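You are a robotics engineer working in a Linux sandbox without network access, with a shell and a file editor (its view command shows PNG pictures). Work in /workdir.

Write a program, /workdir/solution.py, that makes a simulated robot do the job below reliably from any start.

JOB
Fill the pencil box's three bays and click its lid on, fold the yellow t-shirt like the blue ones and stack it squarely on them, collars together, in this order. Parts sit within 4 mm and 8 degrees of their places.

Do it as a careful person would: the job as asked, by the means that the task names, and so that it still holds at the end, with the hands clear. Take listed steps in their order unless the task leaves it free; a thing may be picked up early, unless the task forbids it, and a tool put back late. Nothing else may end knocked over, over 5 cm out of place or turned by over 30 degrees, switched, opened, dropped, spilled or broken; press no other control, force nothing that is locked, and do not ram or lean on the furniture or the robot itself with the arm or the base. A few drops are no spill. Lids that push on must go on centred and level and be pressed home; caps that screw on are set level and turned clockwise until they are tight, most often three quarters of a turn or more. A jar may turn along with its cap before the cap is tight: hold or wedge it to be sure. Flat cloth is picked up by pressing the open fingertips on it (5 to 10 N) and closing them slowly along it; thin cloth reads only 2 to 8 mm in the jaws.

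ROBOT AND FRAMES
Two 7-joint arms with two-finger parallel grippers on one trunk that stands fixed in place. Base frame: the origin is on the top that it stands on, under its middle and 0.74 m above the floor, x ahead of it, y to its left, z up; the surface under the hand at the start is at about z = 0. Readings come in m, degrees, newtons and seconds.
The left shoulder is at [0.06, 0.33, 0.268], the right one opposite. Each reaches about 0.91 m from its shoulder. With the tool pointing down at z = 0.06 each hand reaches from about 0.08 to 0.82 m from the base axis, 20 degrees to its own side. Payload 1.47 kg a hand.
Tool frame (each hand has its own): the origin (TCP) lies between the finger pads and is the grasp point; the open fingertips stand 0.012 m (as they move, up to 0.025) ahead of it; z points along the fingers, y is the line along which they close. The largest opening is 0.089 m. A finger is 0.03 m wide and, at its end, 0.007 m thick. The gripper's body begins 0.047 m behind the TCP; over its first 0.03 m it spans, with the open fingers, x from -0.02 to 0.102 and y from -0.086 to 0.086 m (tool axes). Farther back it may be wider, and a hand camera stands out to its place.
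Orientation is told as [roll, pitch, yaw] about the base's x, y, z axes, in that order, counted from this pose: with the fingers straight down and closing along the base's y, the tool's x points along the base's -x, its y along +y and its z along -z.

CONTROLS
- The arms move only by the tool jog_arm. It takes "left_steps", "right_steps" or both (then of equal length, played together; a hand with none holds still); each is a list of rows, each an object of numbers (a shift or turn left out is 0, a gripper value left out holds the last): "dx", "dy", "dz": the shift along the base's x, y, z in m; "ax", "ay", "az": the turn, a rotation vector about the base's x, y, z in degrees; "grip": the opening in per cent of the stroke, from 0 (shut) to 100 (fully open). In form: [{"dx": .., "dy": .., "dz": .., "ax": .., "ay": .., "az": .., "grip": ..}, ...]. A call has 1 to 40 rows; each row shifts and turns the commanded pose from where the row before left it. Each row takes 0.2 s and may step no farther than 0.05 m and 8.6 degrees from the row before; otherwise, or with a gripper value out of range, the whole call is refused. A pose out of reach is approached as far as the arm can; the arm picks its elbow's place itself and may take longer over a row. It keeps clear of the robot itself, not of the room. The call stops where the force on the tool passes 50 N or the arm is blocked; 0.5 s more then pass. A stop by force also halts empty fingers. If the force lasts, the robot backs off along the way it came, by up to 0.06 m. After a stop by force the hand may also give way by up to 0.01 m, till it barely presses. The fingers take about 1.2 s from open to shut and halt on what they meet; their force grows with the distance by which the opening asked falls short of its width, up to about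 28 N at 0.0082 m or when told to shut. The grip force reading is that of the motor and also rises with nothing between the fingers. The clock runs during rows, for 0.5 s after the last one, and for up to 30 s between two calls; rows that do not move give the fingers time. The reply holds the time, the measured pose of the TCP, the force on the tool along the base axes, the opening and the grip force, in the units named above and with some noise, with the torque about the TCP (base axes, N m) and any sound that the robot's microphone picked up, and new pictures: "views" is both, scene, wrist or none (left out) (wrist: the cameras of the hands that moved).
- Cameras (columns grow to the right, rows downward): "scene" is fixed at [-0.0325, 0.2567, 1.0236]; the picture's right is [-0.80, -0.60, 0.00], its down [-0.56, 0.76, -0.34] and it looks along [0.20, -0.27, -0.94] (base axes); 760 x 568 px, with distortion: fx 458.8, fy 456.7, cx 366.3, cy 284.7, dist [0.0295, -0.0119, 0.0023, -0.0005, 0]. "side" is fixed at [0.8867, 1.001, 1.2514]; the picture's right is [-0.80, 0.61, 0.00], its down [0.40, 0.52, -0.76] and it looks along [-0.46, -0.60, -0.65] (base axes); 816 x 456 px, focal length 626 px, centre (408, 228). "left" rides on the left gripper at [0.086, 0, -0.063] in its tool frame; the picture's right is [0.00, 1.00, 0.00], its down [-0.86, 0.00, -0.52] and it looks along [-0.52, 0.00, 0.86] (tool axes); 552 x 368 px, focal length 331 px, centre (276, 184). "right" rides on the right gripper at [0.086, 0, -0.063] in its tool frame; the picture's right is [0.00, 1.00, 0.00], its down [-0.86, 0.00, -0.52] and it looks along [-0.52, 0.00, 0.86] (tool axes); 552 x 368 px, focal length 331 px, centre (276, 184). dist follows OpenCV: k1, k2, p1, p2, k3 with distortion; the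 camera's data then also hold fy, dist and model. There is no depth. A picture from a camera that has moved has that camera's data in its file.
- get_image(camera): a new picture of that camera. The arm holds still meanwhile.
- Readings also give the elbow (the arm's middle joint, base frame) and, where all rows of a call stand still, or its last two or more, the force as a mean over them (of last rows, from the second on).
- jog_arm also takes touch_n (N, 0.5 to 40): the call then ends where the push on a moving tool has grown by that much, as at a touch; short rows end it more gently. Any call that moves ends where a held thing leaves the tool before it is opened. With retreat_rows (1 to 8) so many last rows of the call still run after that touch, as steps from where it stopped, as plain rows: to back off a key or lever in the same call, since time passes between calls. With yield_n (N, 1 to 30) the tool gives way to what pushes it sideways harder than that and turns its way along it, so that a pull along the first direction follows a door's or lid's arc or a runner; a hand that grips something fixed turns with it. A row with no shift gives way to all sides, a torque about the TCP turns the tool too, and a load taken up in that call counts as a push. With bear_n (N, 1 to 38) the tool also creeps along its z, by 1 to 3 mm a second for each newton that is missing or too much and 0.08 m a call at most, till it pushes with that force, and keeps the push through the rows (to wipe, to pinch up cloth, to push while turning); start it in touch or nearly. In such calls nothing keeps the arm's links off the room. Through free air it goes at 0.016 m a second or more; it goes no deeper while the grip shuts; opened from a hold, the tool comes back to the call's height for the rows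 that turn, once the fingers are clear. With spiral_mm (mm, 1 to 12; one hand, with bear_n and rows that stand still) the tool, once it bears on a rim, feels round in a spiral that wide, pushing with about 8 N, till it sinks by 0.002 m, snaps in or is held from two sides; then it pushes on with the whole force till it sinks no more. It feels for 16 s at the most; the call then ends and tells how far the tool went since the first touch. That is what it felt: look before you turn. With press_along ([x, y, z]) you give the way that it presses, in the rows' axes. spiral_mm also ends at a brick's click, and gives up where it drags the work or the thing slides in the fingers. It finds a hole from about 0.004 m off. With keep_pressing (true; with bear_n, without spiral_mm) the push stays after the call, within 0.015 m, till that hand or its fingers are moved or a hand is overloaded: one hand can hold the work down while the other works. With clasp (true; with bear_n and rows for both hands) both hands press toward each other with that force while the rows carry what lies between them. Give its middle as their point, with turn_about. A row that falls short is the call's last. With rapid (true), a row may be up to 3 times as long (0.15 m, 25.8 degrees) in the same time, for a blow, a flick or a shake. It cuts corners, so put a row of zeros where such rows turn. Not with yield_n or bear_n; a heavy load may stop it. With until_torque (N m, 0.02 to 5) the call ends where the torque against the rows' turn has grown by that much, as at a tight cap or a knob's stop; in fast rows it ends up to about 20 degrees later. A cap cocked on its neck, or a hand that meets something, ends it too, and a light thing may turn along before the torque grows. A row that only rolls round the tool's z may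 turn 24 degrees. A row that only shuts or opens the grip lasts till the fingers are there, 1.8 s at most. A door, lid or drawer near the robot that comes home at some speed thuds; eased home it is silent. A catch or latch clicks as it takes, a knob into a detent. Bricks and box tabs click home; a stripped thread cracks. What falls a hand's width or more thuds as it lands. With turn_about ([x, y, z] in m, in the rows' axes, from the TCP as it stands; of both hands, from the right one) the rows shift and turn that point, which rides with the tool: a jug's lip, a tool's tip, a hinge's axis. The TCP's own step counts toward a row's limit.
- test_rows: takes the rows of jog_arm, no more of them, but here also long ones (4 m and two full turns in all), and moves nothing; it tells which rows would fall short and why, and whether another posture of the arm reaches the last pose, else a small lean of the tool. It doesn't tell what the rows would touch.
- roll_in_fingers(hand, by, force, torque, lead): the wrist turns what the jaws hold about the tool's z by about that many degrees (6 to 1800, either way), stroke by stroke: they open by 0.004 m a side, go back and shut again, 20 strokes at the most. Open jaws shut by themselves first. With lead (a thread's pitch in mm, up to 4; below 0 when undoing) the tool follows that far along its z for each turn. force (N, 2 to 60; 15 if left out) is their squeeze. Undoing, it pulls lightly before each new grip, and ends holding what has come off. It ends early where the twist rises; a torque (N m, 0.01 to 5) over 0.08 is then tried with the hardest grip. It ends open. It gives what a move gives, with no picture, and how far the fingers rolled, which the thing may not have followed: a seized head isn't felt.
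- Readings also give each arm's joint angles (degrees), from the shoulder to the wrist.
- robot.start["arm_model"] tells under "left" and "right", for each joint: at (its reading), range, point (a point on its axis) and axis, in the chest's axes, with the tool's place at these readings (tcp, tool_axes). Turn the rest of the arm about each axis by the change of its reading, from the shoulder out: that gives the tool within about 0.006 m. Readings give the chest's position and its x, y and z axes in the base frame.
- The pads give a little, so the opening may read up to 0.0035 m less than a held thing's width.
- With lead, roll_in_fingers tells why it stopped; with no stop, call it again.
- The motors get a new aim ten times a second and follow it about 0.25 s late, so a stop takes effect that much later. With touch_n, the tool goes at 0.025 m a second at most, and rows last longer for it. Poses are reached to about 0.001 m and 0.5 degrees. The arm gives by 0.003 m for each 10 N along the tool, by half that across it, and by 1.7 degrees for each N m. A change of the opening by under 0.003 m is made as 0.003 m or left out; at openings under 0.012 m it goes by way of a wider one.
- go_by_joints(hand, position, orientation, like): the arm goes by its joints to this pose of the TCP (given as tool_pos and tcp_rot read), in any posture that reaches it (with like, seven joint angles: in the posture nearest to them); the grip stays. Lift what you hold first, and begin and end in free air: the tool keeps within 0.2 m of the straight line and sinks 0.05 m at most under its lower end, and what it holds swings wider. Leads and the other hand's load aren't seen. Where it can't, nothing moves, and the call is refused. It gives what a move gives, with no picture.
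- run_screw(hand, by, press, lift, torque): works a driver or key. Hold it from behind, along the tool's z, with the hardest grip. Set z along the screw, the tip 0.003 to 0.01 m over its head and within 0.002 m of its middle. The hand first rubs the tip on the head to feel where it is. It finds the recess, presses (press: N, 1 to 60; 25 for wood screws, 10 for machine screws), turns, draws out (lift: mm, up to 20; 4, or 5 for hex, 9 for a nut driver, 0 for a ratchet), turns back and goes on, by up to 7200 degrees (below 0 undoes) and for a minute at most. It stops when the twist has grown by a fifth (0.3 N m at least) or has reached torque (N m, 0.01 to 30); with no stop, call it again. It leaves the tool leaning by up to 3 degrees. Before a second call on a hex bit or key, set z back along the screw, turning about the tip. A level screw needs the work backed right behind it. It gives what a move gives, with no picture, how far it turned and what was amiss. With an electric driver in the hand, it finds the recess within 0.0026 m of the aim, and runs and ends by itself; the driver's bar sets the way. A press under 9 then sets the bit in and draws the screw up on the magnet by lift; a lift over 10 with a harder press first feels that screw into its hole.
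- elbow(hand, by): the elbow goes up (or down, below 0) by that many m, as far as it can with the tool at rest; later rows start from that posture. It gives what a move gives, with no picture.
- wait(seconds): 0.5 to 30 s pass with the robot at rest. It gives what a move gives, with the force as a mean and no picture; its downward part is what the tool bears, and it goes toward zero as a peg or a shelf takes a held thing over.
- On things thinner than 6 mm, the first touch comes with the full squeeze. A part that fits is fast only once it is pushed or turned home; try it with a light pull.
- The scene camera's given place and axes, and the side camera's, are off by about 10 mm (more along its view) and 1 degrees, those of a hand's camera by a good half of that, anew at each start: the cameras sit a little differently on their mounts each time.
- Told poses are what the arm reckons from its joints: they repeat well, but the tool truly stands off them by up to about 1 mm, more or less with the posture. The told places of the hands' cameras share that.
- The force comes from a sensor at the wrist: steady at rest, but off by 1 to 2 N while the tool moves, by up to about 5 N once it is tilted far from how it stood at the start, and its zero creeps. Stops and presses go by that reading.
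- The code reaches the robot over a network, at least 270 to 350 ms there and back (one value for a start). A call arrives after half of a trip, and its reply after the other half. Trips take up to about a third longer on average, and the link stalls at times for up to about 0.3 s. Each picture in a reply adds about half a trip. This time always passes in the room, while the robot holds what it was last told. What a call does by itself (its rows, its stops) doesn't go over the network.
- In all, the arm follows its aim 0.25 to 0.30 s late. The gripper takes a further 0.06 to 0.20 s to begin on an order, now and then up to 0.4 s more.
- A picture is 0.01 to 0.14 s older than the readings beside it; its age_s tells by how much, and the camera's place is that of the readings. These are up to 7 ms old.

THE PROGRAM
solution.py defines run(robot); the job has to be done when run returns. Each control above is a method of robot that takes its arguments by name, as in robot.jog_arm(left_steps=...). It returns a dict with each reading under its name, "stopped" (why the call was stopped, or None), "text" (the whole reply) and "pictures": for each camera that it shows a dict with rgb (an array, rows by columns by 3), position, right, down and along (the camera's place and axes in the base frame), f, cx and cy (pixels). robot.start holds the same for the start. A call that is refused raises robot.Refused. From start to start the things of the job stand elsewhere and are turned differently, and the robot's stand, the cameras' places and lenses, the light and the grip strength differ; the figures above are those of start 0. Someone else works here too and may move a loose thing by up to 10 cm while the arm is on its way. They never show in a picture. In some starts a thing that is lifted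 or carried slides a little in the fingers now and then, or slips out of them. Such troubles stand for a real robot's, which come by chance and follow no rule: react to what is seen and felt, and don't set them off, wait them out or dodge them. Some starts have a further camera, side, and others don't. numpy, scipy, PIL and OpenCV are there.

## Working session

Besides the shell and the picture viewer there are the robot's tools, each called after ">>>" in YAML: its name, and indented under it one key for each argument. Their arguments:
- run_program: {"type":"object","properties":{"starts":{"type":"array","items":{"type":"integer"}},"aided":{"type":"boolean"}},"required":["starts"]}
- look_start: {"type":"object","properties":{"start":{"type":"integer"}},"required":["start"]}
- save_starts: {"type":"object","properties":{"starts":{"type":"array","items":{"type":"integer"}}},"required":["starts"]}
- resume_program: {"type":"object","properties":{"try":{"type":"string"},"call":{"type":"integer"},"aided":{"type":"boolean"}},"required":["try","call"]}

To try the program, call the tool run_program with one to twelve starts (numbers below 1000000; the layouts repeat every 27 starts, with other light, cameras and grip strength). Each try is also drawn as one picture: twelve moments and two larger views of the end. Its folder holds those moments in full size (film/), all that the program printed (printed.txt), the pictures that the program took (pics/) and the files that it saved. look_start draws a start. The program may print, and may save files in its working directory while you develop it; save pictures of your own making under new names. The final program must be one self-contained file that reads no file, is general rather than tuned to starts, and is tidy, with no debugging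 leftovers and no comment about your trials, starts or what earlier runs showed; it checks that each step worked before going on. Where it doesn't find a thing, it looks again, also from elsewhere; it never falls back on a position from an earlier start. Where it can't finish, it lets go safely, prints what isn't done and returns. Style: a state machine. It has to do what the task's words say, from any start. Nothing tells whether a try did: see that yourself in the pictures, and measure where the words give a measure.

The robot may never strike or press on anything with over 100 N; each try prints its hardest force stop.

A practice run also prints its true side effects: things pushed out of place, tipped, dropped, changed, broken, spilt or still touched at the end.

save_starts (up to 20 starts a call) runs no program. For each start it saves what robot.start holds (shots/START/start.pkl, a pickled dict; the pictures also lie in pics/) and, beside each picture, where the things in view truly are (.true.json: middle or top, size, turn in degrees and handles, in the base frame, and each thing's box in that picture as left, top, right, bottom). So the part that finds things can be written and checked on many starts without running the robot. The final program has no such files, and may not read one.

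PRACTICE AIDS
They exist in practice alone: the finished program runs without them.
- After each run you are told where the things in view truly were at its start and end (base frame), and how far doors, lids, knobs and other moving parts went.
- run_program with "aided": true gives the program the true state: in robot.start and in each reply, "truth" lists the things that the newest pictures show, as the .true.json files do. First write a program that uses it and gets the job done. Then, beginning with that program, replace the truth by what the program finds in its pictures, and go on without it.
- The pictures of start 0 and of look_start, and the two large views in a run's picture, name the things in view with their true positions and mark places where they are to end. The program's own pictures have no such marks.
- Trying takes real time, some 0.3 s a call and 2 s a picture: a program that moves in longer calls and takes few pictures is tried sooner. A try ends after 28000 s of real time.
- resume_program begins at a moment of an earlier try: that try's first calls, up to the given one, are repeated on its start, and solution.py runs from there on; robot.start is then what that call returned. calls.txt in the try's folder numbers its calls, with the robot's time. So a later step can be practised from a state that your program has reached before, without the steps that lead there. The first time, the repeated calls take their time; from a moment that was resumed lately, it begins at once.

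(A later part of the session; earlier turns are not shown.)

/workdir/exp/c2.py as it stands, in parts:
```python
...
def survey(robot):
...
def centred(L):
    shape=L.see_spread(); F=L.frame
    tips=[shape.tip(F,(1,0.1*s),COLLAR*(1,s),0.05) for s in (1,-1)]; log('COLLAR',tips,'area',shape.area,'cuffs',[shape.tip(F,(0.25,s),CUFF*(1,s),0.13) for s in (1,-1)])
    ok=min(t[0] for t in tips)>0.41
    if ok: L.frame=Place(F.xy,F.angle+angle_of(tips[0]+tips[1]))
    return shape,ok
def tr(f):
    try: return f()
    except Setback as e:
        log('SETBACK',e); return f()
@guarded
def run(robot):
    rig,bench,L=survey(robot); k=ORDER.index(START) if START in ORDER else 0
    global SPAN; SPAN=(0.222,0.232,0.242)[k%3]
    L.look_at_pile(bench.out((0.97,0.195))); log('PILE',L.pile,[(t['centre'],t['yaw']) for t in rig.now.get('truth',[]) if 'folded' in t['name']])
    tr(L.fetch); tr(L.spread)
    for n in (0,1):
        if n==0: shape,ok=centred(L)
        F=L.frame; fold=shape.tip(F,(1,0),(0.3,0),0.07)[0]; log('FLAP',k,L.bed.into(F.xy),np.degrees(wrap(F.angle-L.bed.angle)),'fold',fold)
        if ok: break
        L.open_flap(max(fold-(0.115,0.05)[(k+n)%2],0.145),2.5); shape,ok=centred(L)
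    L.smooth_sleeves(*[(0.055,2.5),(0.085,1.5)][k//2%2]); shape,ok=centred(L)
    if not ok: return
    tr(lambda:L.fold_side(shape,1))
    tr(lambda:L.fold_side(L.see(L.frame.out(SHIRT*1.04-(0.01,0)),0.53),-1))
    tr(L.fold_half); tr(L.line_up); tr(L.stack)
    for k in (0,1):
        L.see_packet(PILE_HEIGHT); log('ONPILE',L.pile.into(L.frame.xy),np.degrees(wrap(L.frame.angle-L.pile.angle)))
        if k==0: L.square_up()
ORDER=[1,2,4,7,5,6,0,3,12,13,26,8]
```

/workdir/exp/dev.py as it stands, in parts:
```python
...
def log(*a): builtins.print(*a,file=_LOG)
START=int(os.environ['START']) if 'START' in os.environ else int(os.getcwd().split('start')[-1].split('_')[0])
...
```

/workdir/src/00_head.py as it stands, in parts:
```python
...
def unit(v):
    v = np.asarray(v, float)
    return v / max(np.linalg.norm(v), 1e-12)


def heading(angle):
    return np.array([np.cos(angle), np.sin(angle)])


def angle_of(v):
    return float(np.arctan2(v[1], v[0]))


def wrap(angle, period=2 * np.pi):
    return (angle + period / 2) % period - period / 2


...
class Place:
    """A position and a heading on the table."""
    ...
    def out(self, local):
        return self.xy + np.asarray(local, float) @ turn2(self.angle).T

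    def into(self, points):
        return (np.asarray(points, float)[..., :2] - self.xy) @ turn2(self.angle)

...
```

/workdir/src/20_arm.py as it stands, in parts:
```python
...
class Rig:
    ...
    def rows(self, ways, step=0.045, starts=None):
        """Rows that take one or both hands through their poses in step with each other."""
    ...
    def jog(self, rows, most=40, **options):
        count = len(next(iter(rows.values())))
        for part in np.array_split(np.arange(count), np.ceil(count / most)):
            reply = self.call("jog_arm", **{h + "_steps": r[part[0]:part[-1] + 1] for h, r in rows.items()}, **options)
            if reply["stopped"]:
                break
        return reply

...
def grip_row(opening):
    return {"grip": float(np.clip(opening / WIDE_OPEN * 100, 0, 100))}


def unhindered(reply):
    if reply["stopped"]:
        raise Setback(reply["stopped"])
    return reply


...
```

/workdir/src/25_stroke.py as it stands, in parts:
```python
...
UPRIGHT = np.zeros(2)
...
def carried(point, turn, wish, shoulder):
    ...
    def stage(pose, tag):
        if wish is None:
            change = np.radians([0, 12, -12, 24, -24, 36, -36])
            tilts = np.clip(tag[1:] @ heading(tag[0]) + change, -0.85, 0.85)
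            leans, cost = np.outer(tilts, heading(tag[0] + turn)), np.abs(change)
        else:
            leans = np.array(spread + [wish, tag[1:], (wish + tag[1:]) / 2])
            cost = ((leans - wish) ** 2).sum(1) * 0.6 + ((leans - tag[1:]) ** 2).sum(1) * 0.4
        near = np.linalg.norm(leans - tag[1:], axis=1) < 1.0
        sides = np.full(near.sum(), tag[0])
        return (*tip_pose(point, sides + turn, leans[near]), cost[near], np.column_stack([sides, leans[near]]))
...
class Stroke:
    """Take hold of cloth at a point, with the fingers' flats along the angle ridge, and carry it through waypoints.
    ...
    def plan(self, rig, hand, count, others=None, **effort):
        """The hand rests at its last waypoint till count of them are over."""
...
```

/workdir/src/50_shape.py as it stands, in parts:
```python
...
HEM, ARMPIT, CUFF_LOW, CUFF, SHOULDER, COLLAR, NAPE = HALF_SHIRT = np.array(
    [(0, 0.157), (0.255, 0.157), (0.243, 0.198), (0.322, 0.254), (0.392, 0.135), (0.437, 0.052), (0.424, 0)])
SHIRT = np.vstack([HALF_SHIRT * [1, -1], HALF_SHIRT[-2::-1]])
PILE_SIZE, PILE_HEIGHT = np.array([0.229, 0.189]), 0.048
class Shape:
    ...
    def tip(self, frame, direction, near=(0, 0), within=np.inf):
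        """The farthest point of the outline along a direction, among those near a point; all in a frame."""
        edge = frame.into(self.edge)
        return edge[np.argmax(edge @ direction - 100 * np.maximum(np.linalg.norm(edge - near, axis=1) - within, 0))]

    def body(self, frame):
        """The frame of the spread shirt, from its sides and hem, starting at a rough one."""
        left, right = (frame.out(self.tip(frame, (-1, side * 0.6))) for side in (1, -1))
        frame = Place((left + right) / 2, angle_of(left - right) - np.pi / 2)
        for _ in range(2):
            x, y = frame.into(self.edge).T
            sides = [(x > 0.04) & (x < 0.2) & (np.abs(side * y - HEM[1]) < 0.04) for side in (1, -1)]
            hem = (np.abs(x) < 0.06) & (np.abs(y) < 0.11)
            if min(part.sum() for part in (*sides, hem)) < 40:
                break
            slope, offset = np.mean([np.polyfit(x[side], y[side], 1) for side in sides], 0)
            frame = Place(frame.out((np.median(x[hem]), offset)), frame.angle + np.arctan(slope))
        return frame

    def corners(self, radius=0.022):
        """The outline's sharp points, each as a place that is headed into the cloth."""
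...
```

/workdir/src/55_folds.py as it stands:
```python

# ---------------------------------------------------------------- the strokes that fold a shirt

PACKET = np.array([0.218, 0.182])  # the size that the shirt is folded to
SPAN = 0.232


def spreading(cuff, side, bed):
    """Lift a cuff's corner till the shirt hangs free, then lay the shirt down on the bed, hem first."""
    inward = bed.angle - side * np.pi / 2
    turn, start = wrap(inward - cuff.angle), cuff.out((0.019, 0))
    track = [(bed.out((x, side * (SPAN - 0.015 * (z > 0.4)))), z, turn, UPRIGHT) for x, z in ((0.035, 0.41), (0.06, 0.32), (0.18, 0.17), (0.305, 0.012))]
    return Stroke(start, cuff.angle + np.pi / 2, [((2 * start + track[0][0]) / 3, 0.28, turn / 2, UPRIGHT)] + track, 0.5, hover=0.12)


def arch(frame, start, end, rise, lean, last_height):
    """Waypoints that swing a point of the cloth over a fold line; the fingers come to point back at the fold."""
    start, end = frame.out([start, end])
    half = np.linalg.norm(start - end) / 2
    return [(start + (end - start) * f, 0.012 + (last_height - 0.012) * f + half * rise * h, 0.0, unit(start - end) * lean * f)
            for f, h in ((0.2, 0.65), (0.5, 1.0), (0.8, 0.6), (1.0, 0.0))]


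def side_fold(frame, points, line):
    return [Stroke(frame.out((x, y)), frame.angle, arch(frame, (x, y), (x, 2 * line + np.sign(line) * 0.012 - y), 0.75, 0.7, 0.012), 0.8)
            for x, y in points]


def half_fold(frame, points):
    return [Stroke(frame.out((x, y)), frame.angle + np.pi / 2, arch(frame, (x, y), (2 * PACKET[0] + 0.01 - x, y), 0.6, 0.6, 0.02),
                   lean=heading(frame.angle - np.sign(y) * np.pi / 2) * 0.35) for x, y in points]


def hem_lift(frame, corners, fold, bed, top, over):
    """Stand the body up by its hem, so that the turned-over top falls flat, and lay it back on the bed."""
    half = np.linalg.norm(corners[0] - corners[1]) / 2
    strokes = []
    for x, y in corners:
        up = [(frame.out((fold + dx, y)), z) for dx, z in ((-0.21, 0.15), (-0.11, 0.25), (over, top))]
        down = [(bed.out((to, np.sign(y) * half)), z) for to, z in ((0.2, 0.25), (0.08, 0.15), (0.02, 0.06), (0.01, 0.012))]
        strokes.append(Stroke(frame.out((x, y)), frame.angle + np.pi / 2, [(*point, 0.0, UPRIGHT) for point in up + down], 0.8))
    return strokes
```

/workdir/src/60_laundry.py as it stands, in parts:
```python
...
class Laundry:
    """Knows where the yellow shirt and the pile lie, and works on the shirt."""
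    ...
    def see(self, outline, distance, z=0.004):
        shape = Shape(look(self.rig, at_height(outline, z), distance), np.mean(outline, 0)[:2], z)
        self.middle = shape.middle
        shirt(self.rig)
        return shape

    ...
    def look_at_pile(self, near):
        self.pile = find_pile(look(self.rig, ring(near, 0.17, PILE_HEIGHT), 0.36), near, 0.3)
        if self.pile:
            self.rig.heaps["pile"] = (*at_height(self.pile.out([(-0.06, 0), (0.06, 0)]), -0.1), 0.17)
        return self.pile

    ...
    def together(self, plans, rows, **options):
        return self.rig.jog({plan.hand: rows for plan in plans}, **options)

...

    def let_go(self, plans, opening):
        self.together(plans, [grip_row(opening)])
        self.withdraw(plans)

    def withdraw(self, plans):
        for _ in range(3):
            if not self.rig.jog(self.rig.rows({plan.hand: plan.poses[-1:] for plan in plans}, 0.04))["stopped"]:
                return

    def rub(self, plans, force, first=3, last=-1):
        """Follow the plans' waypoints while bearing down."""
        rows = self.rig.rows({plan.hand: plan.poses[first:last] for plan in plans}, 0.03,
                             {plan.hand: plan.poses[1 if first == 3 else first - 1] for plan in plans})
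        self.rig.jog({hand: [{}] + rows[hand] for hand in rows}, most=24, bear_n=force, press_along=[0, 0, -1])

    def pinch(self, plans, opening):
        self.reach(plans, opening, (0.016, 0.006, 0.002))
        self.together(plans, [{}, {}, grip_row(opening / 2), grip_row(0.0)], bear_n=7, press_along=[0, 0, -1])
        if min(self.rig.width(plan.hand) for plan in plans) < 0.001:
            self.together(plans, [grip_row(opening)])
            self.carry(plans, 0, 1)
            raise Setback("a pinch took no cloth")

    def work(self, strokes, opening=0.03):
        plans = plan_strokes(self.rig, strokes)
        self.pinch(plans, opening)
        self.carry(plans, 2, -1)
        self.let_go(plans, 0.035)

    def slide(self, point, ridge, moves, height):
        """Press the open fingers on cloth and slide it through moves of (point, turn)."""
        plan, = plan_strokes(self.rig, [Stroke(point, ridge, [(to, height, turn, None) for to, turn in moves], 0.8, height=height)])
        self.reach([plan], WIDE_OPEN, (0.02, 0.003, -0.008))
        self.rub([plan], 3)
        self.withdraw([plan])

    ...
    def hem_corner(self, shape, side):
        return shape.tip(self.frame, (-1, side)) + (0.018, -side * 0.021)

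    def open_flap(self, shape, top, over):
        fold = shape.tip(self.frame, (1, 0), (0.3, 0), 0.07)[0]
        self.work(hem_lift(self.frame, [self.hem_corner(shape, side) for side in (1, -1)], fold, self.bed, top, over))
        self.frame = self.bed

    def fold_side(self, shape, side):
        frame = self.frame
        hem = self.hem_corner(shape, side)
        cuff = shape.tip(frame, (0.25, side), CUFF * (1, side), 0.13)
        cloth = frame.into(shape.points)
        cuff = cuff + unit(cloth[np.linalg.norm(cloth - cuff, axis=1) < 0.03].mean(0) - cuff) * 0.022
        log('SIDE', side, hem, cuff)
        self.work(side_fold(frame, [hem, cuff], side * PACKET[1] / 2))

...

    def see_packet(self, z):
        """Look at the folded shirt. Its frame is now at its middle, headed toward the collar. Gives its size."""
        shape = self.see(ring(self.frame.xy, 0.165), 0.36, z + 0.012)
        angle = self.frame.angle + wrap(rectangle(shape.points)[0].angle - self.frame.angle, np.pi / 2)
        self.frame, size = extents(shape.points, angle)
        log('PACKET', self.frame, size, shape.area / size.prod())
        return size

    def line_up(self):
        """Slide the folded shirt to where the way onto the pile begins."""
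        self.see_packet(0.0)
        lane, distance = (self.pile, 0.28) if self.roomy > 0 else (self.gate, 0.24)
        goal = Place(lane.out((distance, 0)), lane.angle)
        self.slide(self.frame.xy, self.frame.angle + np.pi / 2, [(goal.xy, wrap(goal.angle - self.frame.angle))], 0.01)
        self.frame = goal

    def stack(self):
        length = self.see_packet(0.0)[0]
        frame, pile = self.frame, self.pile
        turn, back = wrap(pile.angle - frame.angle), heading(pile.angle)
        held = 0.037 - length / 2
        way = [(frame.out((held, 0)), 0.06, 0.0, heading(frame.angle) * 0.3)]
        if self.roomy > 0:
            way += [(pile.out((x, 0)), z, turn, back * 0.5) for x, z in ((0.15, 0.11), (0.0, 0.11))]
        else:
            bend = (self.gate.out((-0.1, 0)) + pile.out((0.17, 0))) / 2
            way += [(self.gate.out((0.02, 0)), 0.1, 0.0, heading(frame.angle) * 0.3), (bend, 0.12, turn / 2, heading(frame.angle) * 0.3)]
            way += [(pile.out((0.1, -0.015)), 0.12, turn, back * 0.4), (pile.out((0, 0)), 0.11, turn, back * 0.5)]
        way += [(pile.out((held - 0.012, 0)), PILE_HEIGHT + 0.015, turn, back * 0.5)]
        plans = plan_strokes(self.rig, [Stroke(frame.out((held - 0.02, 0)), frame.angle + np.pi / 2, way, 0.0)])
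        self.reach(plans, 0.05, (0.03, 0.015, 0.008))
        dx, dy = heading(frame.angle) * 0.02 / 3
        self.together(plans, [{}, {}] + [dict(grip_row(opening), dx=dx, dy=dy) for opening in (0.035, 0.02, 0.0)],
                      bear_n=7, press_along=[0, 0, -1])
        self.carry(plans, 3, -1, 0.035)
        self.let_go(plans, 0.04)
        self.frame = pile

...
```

```bash
cd /workdir && python3 - <<'E'
p='src/25_stroke.py'; s=open(p).read()
s=s.replace('''            leans = np.array(spread + [wish, tag[1:], (wish + tag[1:]) / 2])
            cost = ((leans - wish) ** 2).sum(1) * 0.6 + ((leans - tag[1:]) ** 2).sum(1) * 0.4
''','''            ridge, across = heading(tag[0] + turn), heading(tag[0] + turn + np.pi / 2)
            leans = np.array(spread + [tag[1:], (wish + tag[1:]) / 2] + [wish + across * f for f in (0, -0.3, 0.3, -0.6, 0.6)])
            cost = ((leans - wish) ** 2).sum(1) + 0.2 * ((leans - tag[1:]) ** 2).sum(1) + 2 * ((leans - wish) @ ridge) ** 2
''')
open(p,'w').write(s)
p='src/55_folds.py'
open(p,'w').write('''

# ---------------------------------------------------------------- the strokes that fold a shirt
# The fingers open before the last waypoint of each, so that the cloth runs out of them and lies down flat.

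def spreading(cuff, side, bed):
    """Lift a cuff's corner till the shirt hangs free, then lay the shirt down on the bed, hem first."""
    inward = bed.angle - side * np.pi / 2
    turn, start = wrap(inward - cuff.angle), cuff.out((0.019, 0))
    track = [(bed.out((x, side * y)), z, turn, UPRIGHT) for x, y, z in
             ((0.035, 0.217, 0.41), (0.06, 0.232, 0.32), (0.18, 0.232, 0.17), (0.305, 0.232, 0.014), (0.305, 0.24, 0.02))]
    return Stroke(start, cuff.angle + np.pi / 2, [((2 * start + track[0][0]) / 3, 0.28, turn / 2, UPRIGHT)] + track, 0.5, hover=0.12)


def hem_lift(frame, corners, fold, bed, top):
    """Hang the shirt up by its hem, so that its top falls flat, and lay it back on the bed."""
    half = np.linalg.norm(corners[0] - corners[1]) / 2
    strokes = []
    for x, y in corners:
        up = [(frame.out((fold + dx, y)), z) for dx, z in ((-0.21, 0.15), (-0.09, 0.28))]
        down = [(bed.out((to, np.sign(y) * half)), z) for to, z in
                ((0.37, top), (0.23, 0.27), (0.12, 0.15), (0.055, 0.06), (0.025, 0.012), (-0.005, 0.014))]
        strokes.append(Stroke(frame.out((x, y)), frame.angle + np.pi / 2, [(*point, 0.0, UPRIGHT) for point in up + down], 1.5))
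    return strokes


def arch(frame, start, end, rise, lean, last_height):
    """Waypoints that swing a point of the cloth over a fold line; the fingers come to point back at the fold."""
    start, end = frame.out([start, end])
    half, back = np.linalg.norm(start - end) / 2, unit(start - end)
    return [(start + (end - start) * f, 0.012 + (last_height - 0.012) * f + half * rise * h, 0.0, back * lean * f)
            for f, h in ((0.2, 0.65), (0.5, 1.0), (0.8, 0.6), (1.0, 0.0))] + [(end - back * 0.04, last_height + 0.002, 0.0, back * lean)]


def side_fold(frame, point):
    """Fold a point of the shirt's side over the crease, which runs a little inward toward the hem."""
    side = np.sign(point[1])
    crease = Place((0, side * 0.083), side * 0.055)
    end = crease.out(crease.into(point) * (1, -1))
    return Stroke(frame.out(point), frame.angle, arch(frame, point, end, 0.75, 0.8, 0.014 + 0.022 * point[0]), 0.8)


def half_fold(frame, point, line):
    x, y = point
    return Stroke(frame.out(point), frame.angle + np.pi / 2, arch(frame, point, (2 * line - x, y), 0.6, 0.6 if y else 1.0, 0.026),
                  lean=heading(frame.angle - np.pi / 2) * 0.35 * np.sign(y))
''')
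p='src/50_shape.py'; s=open(p).read()
s=s.replace('''    def body(self, frame):''','''    def flank(self, frame, side, first, last):
        """How far the outline runs to one side of the frame's axis, between two distances along it."""
        x, y = frame.into(self.edge).T
        return np.median(y[(x > first) & (x < last) & (y * side > 0)])

    def collar(self, frame):
        return np.array([self.tip(frame, (1, 0.1 * side), COLLAR * (1, side), 0.05) for side in (1, -1)])

    def aligned(self, frame, offset):
        """The frame that runs from the hem, this far to the side of a rough frame, to the middle of the collar."""
        x, y = frame.into(self.edge).T
        hem = frame.out((np.median(x[(x < 0.15) & (np.abs(y - offset) < 0.06)]), offset))
        return Place(hem, angle_of(frame.out(self.collar(frame).mean(0)) - hem))

    def body(self, frame):''')
open(p,'w').write(s)
p='src/60_laundry.py'; s=open(p).read()
s=s.replace('''    def let_go(self, plans, opening):
        self.together(plans, [grip_row(opening)])
        self.withdraw(plans)

    def withdraw(self, plans):
        for _ in range(3):
            if not self.rig.jog(self.rig.rows({plan.hand: plan.poses[-1:] for plan in plans}, 0.04))["stopped"]:
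                return
''','''    def let_go(self, plans, opening):
        self.together(plans, [grip_row(opening)])
        self.withdraw(plans, 2)

    def withdraw(self, plans, count=1):
        for last in (count, 1, 1):
            if not self.rig.jog(self.rig.rows({plan.hand: plan.poses[-last:] for plan in plans}, 0.03))["stopped"]:
                return
''')
s=s.replace("[{}, {}, grip_row(opening / 2), grip_row(0.0)]","[{}, {}, grip_row(0.0)]")
s=s.replace('''        self.carry(plans, 2, -1)
        self.let_go(plans, 0.035)''','''        self.carry(plans, 2, -2)
        self.let_go(plans, RELEASE)''')
s=s.replace("def open_flap(self, shape, top, over)","def open_flap(self, shape, top)").replace("self.bed, top, over","self.bed, top")
i=s.index("    def fold_side"); j=s.index("    def see_packet")
s=s[:i]+'''    def cuff_corner(self, shape, side):
        cuff = shape.tip(self.frame, (0.25, side), CUFF * (1, side), 0.13)
        cloth = self.frame.into(shape.points)
        return cuff + unit(cloth[np.linalg.norm(cloth - cuff, axis=1) < 0.03].mean(0) - cuff) * 0.022

    def fold_side(self, points):
        log('SIDE', points)
        self.work([side_fold(self.frame, point) for point in points], 0.027)

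    def fold_half(self, single):
        frame = self.frame
        shape = self.see(frame.out(list(product((-0.02, 0.45), (-0.12, 0.12)))), 0.45, 0.008)
        frame = shape.aligned(frame, sum(shape.flank(frame, side, 0.03, 0.15) for side in (1, -1)) / 2)
        length = shape.collar(frame)[:, 0].mean()
        if single:
            points, line = [(shape.tip(frame, (1, 0), (length - 0.02, 0), 0)[0] - 0.018, 0)], length - 0.237
        else:
            points, line = [shape.tip(frame, (1, side * 1.4)) - (0.018, side * 0.014) for side in (1, -1)], length / 2 - 0.005
        log('HALF', length, points, line, [[shape.flank(frame, side, a, a + 0.1).round(3) for a in (0, 0.1, 0.2, 0.3)] for side in (1, -1)])
        self.work([half_fold(frame, point, line) for point in points], 0.03)
        self.frame = Place(frame.out((line - 0.11, 0)), frame.angle + np.pi)

'''+s[j:]
s=s.replace('''        self.see_packet(0.0)
        lane, distance''','''        self.length = self.see_packet(0.0)[0]
        lane, distance''')
s=s.replace('''        self.slide(self.frame.xy, self.frame.angle + np.pi / 2, [(goal.xy, wrap(goal.angle - self.frame.angle))], 0.01)
        self.frame = goal
''','''        turn = wrap(goal.angle - self.frame.angle)
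        log('LINE', goal.into(self.frame.xy), np.degrees(turn))
        if abs(turn) < 0.1 and np.linalg.norm(goal.xy - self.frame.xy) < 0.025:
            return True
        at = (-0.03, 0)
        self.slide(self.frame.out(at), self.frame.angle, [(goal.out(at), turn)], 0.01)
        self.frame = goal
''')
s=s.replace("self.rub([plan], 3)","self.rub([plan], 4)")
s=s.replace("length = self.see_packet(0.0)[0]\n        frame, pile","length = self.length\n        frame, pile")
s=s.replace('''        way += [(pile.out((held - 0.012, 0)), PILE_HEIGHT + 0.015, turn, back * 0.5)]
''','''        way += [(pile.out((held - dx, 0)), PILE_HEIGHT + dz, turn, back * 0.5) for dx, dz in ((0.018, 0.018), (0.018 + TRAIL, 0.022))]
''')
s=s.replace("self.carry(plans, 3, -1, 0.035)","self.carry(plans, 3, -2, 0.035)")
open(p,'w').write(s)
s=open('exp/c2.py').read()
i=s.index("@guarded")
s=s[:i]
open('exp/cb.py','w').write(s+'''
_carry=Laundry.carry
def carry(self,plans,first,last,step=0.048):
    reply = self.rig.jog(self.rig.rows({plan.hand: plan.poses[first:last] for plan in plans}, step), most=16, views='both')
    unhindered(reply)
Laundry.carry=carry
np.set_printoptions(precision=3,suppress=True,legacy='1.25')
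''')
open('exp/c4.py','w').write('''@guarded
def run(robot):
    rig,bench,L=survey(robot); k=ORDER.index(START) if START in ORDER else 0
    global RELEASE,TRAIL; RELEASE=(0.018,0.03)[k%2]; TRAIL=(0,0.04)[k//2%2]
    L.look_at_pile(bench.out((0.97,0.195))); log('PILE',L.pile,[(t['centre'],t['yaw']) for t in rig.now.get('truth',[]) if 'folded' in t['name']])
    tr(L.fetch); tr(L.spread)
    shape,ok=centred(L)
    for n in (0,1):
        F=L.frame; fold=shape.tip(F,(1,0),(0.3,0),0.07)[0]; V=(0.38,0.42,0.46)[(k+n)%3]; log('FLAP',k,V,L.bed.into(F.xy),np.degrees(wrap(F.angle-L.bed.angle)),'fold',fold)
        if ok: break
        try: L.open_flap(shape,V)
        except Setback as e: log('SETBACK',e)
        shape,ok=centred(L)
    def again(): return L.see(L.frame.out(SHIRT*1.04-(0.01,0)),0.53)
    for side in (1,-1):
        if side<0:
            shape=again(); L.frame=shape.aligned(L.frame,shape.flank(L.frame,-1,0.02,0.1)+0.155)
        if k in (1,3,8,10):
            tr(lambda:L.fold_side([L.cuff_corner(shape,side)])); shape=again()
            tr(lambda:L.fold_side([L.hem_corner(shape,side)]))
        else: tr(lambda:L.fold_side([L.hem_corner(shape,side),L.cuff_corner(shape,side)]))
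    try: L.fold_half(k in (2,3,4,6,7,8,11))
    except Setback as e: log('SETBACK',e); L.fold_half(True)
    for n in range(3):
        if tr(L.line_up): break
    tr(L.stack)
    L.see_packet(PILE_HEIGHT); log('ONPILE',L.pile.into(L.frame.xy),np.degrees(wrap(L.frame.angle-L.pile.angle)))
ORDER=[1,2,4,7,5,6,0,3,8,12,13,26]
''')
E
./b.sh exp/cb.py exp/c4.py && (python3 tools/mock2.py 1 7 4 > /tmp/a.txt 2>&1 & python3 tools/mock2.py 6 12 13 26 > /tmp/b.txt 2>&1; wait); cat /tmp/a.txt /tmp/b.txt | grep -v '^  #' | grep -v "shirt {\|COLLAR\|PACKET" | cut -c1-220
```

```text
===== 1
PILE (-0.2899, 0.5303, -135.0 deg) []
PLANS [('l', 0.7, [12, 0, 0])]
PLANS [('r', 6.2, [0, 17, 61, 46, 34, 32, 32]), ('l', 0.2, [0, 0, 0, 0, 0, 17, 17])]
FLAP 0 0.38 [ 0.04  -0.001] 0.1279374849705732 fold 0.270750509527411
PLANS [('l', 0.1, [0, 0, 0, 0, 0, 0, 0, 0, 0]), ('r', 8.9, [36, 17, 0, 0, 0, 17, 32, 32, 46])]
FLAP 0 0.42 [-0.    -0.001] 0.0013399435664827642 fold 0.42465162805656703
SIDE [array([0.019, 0.135]), array([0.318, 0.23 ])]
PLANS [('l', 0.3, [0, 9, 22, 36, 32, 28]), ('r', 7.0, [24, 17, 22, 17, 17, 17])]
SIDE [array([ 0.019, -0.134]), array([ 0.317, -0.23 ])]
PLANS [('l', 1.8, [23, 9, 22, 36, 36, 36]), ('r', 4.9, [36, 0, 11, 16, 0, 18])]
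HALF 0.4371100972295128 [array([0.397, 0.073]), array([ 0.397, -0.078])] 0.21355504861475638 [[0.089, 0.089, 0.089, 0.088], [-0.09, -0.09, -0.091, -0.091]]
PLANS [('l', 0.5, [11, 21, 26, 34, 39, 39]), ('r', 6.4, [35, 28, 28, 17, 46, 61])]
LINE [0.05  0.097] 81.50000000000001
PLANS [('l', 0.2, [0, 0])]
LINE [0.001 0.   ] -0.49999999999999434
PLANS [('l', 0.2, [0, 17, 28, 28, 28, 28])]
ONPILE [0.001 0.   ] 0.49999999999999434
cpu 27.983789920806885
===== 7
PILE (-0.3253, 0.5657, -135.0 deg) []
PLANS [('l', 0.3, [0, 0, 0])]
PLANS [('r', 6.0, [0, 17, 62, 46, 32, 17, 32]), ('l', 0.3, [0, 0, 0, 0, 0, 17, 17])]
FLAP 3 0.38 [ 0.04  -0.001] 0.1279374849705732 fold 0.27075050952741103
PLANS [('l', 0.2, [0, 0, 0, 0, 0, 0, 0, 0, 0]), ('r', 8.8, [36, 17, 0, 0, 0, 17, 32, 32, 46])]
FLAP 3 0.42 [-0.    -0.001] 0.0013399435664827642 fold 0.42465162805656703
SIDE [array([0.318, 0.23 ])]
PLANS [('l', 2.7, [12, 9, 22, 19, 0, 17])]
SIDE [array([0.019, 0.134])]
PLANS [('l', 0.4, [0, 9, 22, 36, 32, 28])]
SIDE [array([ 0.317, -0.23 ])]
PLANS [('l', 2.3, [23, 9, 17, 28, 36, 46])]
FALLS SHORT [-0.255  0.124  0.047]
SIDE [array([ 0.02 , -0.137])]
PLANS [('l', 2.8, [23, 0, 10, 18, 21, 18])]
HALF 0.4371100972295128 [(0.4183510601226049, 0)] 0.20011009722951278 [[0.089, 0.089, 0.089, 0.088], [-0.09, -0.09, -0.091, -0.091]]
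PLANS [('l', 2.6, [23, 11, 28, 37, 22, 17])]
LINE [0.052 0.134] 81.50000000000001
PLANS [('l', 0.2, [0, 0])]
LINE [0.001 0.   ] -0.49999999999999434
PLANS [('l', 0.1, [0, 17, 28, 28, 28, 28])]
ONPILE [ 0.001 -0.   ] 0.49999999999999434
cpu 25.821364164352417
===== 4
PILE (-0.2899, 0.5303, -135.0 deg) []
PLANS [('l', 1.0, [24, 0, 0])]
PLANS [('r', 5.9, [0, 17, 62, 46, 32, 17, 32]), ('l', 0.2, [0, 0, 0, 0, 0, 17, 17])]
FLAP 2 0.46 [ 0.04  -0.001] 0.1279374849705732 fold 0.270750509527411
PLANS [('l', 0.1, [0, 0, 0, 0, 0, 0, 0, 0, 0]), ('r', 8.9, [36, 17, 0, 17, 0, 17, 32, 32, 46])]
FLAP 2 0.38 [-0.    -0.001] 0.0013399435664827642 fold 0.42465162805656703
SIDE [array([0.019, 0.135]), array([0.318, 0.23 ])]
PLANS [('l', 0.3, [0, 9, 22, 36, 32, 28]), ('r', 6.9, [24, 17, 22, 17, 17, 17])]
SIDE [array([ 0.019, -0.134]), array([ 0.317, -0.23 ])]
PLANS [('l', 1.8, [23, 9, 22, 36, 36, 36]), ('r', 5.0, [36, 0, 11, 16, 0, 18])]
HALF 0.4371100972295128 [(0.4183510601226049, 0)] 0.20011009722951278 [[0.089, 0.089, 0.089, 0.088], [-0.09, -0.09, -0.091, -0.091]]
PLANS [('l', 2.5, [23, 11, 28, 37, 22, 17])]
LINE [0.052 0.084] 81.50000000000001
PLANS [('l', 0.2, [0, 0])]
LINE [0.001 0.   ] -0.49999999999999434
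PLANS [('l', 0.2, [0, 17, 28, 28, 28, 28])]
ONPILE [0.001 0.   ] 0.49999999999999434
cpu 33.78125214576721
===== 6
PILE (-0.2546, 0.4950, -135.0 deg) []
PLANS [('l', 1.1, [24, 17, 0])]
PLANS [('r', 6.2, [0, 17, 61, 46, 34, 32, 32]), ('l', 0.3, [0, 0, 0, 0, 0, 17, 17])]
FLAP 5 0.46 [ 0.04  -0.001] 0.1279374849705732 fold 0.270750509527411
PLANS [('l', 0.1, [0, 0, 0, 0, 0, 0, 0, 0, 0]), ('r', 9.0, [36, 17, 0, 17, 0, 17, 32, 32, 46])]
FLAP 5 0.38 [-0.    -0.001] 0.0013399435664827642 fold 0.42465162805656703
SIDE [array([0.019, 0.135]), array([0.318, 0.23 ])]
PLANS [('l', 0.4, [0, 9, 22, 36, 32, 28]), ('r', 6.9, [24, 17, 22, 17, 17, 17])]
SIDE [array([ 0.019, -0.134]), array([ 0.317, -0.23 ])]
PLANS [('l', 1.8, [23, 9, 22, 36, 36, 36]), ('r', 5.0, [36, 0, 11, 16, 0, 18])]
HALF 0.4371100972295128 [array([0.397, 0.073]), array([ 0.397, -0.078])] 0.21355504861475638 [[0.089, 0.089, 0.089, 0.088], [-0.09, -0.09, -0.091, -0.091]]
PLANS [('l', 0.5, [11, 21, 26, 34, 39, 39]), ('r', 6.4, [35, 28, 28, 17, 46, 61])]
LINE [0.05  0.047] 81.50000000000001
PLANS [('l', 0.2, [0, 0])]
LINE [0.001 0.   ] -0.49999999999999434
PLANS [('l', 0.4, [0, 17, 28, 32, 32, 30])]
FALLS SHORT [-0.17   0.579  0.162]
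ONPILE [0.001 0.   ] 0.49999999999999434
cpu 31.595136642456055
===== 12
PILE (-0.2475, -0.1485, -45.0 deg) []
PLANS [('r', 0.8, [0, 0, 0])]
PLANS [('l', 0.4, [0, 0, 0, 0, 0, 17, 17]), ('r', 2.2, [0, 0, 46, 34, 17, 8, 8])]
FLAP 9 0.38 [0.041 0.   ] 0.0242589042814305 fold 0.2708622200094447
PLANS [('r', 0.5, [0, 0, 0, 0, 0, 0, 0, 0, 0]), ('l', 0.1, [0, 0, 0, 0, 0, 0, 0, 0, 0])]
FLAP 9 0.42 [ 0.001 -0.   ] 0.08315346118482492 fold 0.4233378737764919
SIDE [array([0.02 , 0.137]), array([0.317, 0.231])]
PLANS [('l', 0.9, [12, 9, 22, 29, 29, 37]), ('r', 0.3, [0, 9, 22, 36, 36, 28])]
SIDE [array([ 0.019, -0.133]), array([ 0.316, -0.231])]
PLANS [('l', 0.3, [0, 9, 22, 32, 32, 32]), ('r', 0.6, [12, 9, 22, 36, 41, 41])]
HALF 0.43696444192864436 [array([0.396, 0.077]), array([ 0.397, -0.075])] 0.21348222096432218 [[0.09, 0.09, 0.09, 0.091], [-0.089, -0.089, -0.089, -0.089]]
PLANS [('r', 0.8, [23, 21, 26, 30, 17, 20]), ('l', 5.7, [0, 21, 32, 32, 32, 46])]
LINE [0.239 0.175] -19.458909286714814
PLANS [('r', 0.1, [0, 0])]
LINE [-0.001 -0.001] 0.04109071328519457
PLANS [('r', 1.4, [12, 0, 17, 17, 22, 28, 28, 28])]
ONPILE [ 0.    -0.001] 0.0
cpu 17.051234483718872
===== 13
PILE (-0.2475, -0.1485, -45.0 deg) []
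PLANS [('l', 0.3, [0, 0, 0])]
PLANS [('l', 0.4, [0, 0, 0, 0, 0, 17, 17]), ('r', 2.3, [0, 0, 32, 34, 17, 8, 8])]
FLAP 10 0.42 [0.041 0.   ] 0.0242589042814305 fold 0.2708622200094447
PLANS [('r', 0.5, [0, 0, 0, 0, 0, 0, 0, 0, 0]), ('l', 0.1, [0, 0, 0, 0, 0, 0, 0, 0, 0])]
FLAP 10 0.46 [ 0.001 -0.   ] 0.08315346118482492 fold 0.4233378737764919
SIDE [array([0.317, 0.231])]
PLANS [('r', 0.3, [0, 9, 22, 36, 36, 28])]
SIDE [array([0.021, 0.136])]
PLANS [('l', 0.8, [12, 9, 22, 29, 29, 29])]
SIDE [array([ 0.316, -0.231])]
PLANS [('r', 0.8, [12, 9, 22, 36, 36, 36])]
SIDE [array([ 0.021, -0.135])]
PLANS [('l', 0.2, [0, 9, 22, 32, 32, 32])]
HALF 0.43696444192864436 [array([0.396, 0.077]), array([ 0.397, -0.075])] 0.21348222096432218 [[0.09, 0.09, 0.09, 0.091], [-0.089, -0.089, -0.089, -0.089]]
PLANS [('r', 0.7, [23, 21, 26, 30, 17, 20]), ('l', 5.1, [12, 17, 17, 32, 32, 23])]
LINE [0.239 0.175] -19.42528622697914
PLANS [('r', 0.1, [0, 0])]
LINE [-0.001 -0.001] 0.07471377302086965
PLANS [('r', 1.4, [12, 0, 17, 17, 22, 28, 28, 28])]
ONPILE [ 0.    -0.001] 0.0
cpu 19.50745677947998
===== 26
PILE (-0.1768, -0.0778, -45.0 deg) []
PLANS [('r', 0.1, [0, 0, 0])]
PLANS [('l', 0.4, [0, 0, 0, 0, 0, 17, 17]), ('r', 2.2, [0, 0, 46, 34, 17, 8, 8])]
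FLAP 11 0.46 [0.041 0.   ] 0.0242589042814305 fold 0.2708622200094447
PLANS [('r', 0.5, [0, 0, 0, 0, 0, 0, 0, 0, 0]), ('l', 0.1, [0, 0, 0, 0, 0, 0, 0, 0, 0])]
FLAP 11 0.38 [ 0.001 -0.   ] 0.08315346118482492 fold 0.4233378737764919
SIDE [array([0.02 , 0.137]), array([0.317, 0.231])]
PLANS [('l', 0.9, [12, 9, 22, 29, 29, 37]), ('r', 0.3, [0, 9, 22, 36, 36, 28])]
SIDE [array([ 0.019, -0.133]), array([ 0.316, -0.231])]
PLANS [('l', 0.3, [0, 9, 22, 32, 32, 32]), ('r', 0.6, [12, 9, 22, 36, 41, 41])]
HALF 0.43696444192864436 [(0.4185860640746282, 0)] 0.19996444192864438 [[0.09, 0.09, 0.09, 0.091], [-0.089, -0.089, -0.089, -0.089]]
PLANS [('l', 0.4, [0, 11, 28, 45, 40, 32])]
LINE [0.252 0.18 ] -19.42528622697914
PLANS [('r', 0.0, [0, 0])]
LINE [-0.001 -0.001] 0.07471377302086965
PLANS [('r', 1.6, [12, 0, 17, 17, 32, 28, 28, 28])]
ONPILE [-0.    -0.001] 0.0
cpu 16.04908275604248
```

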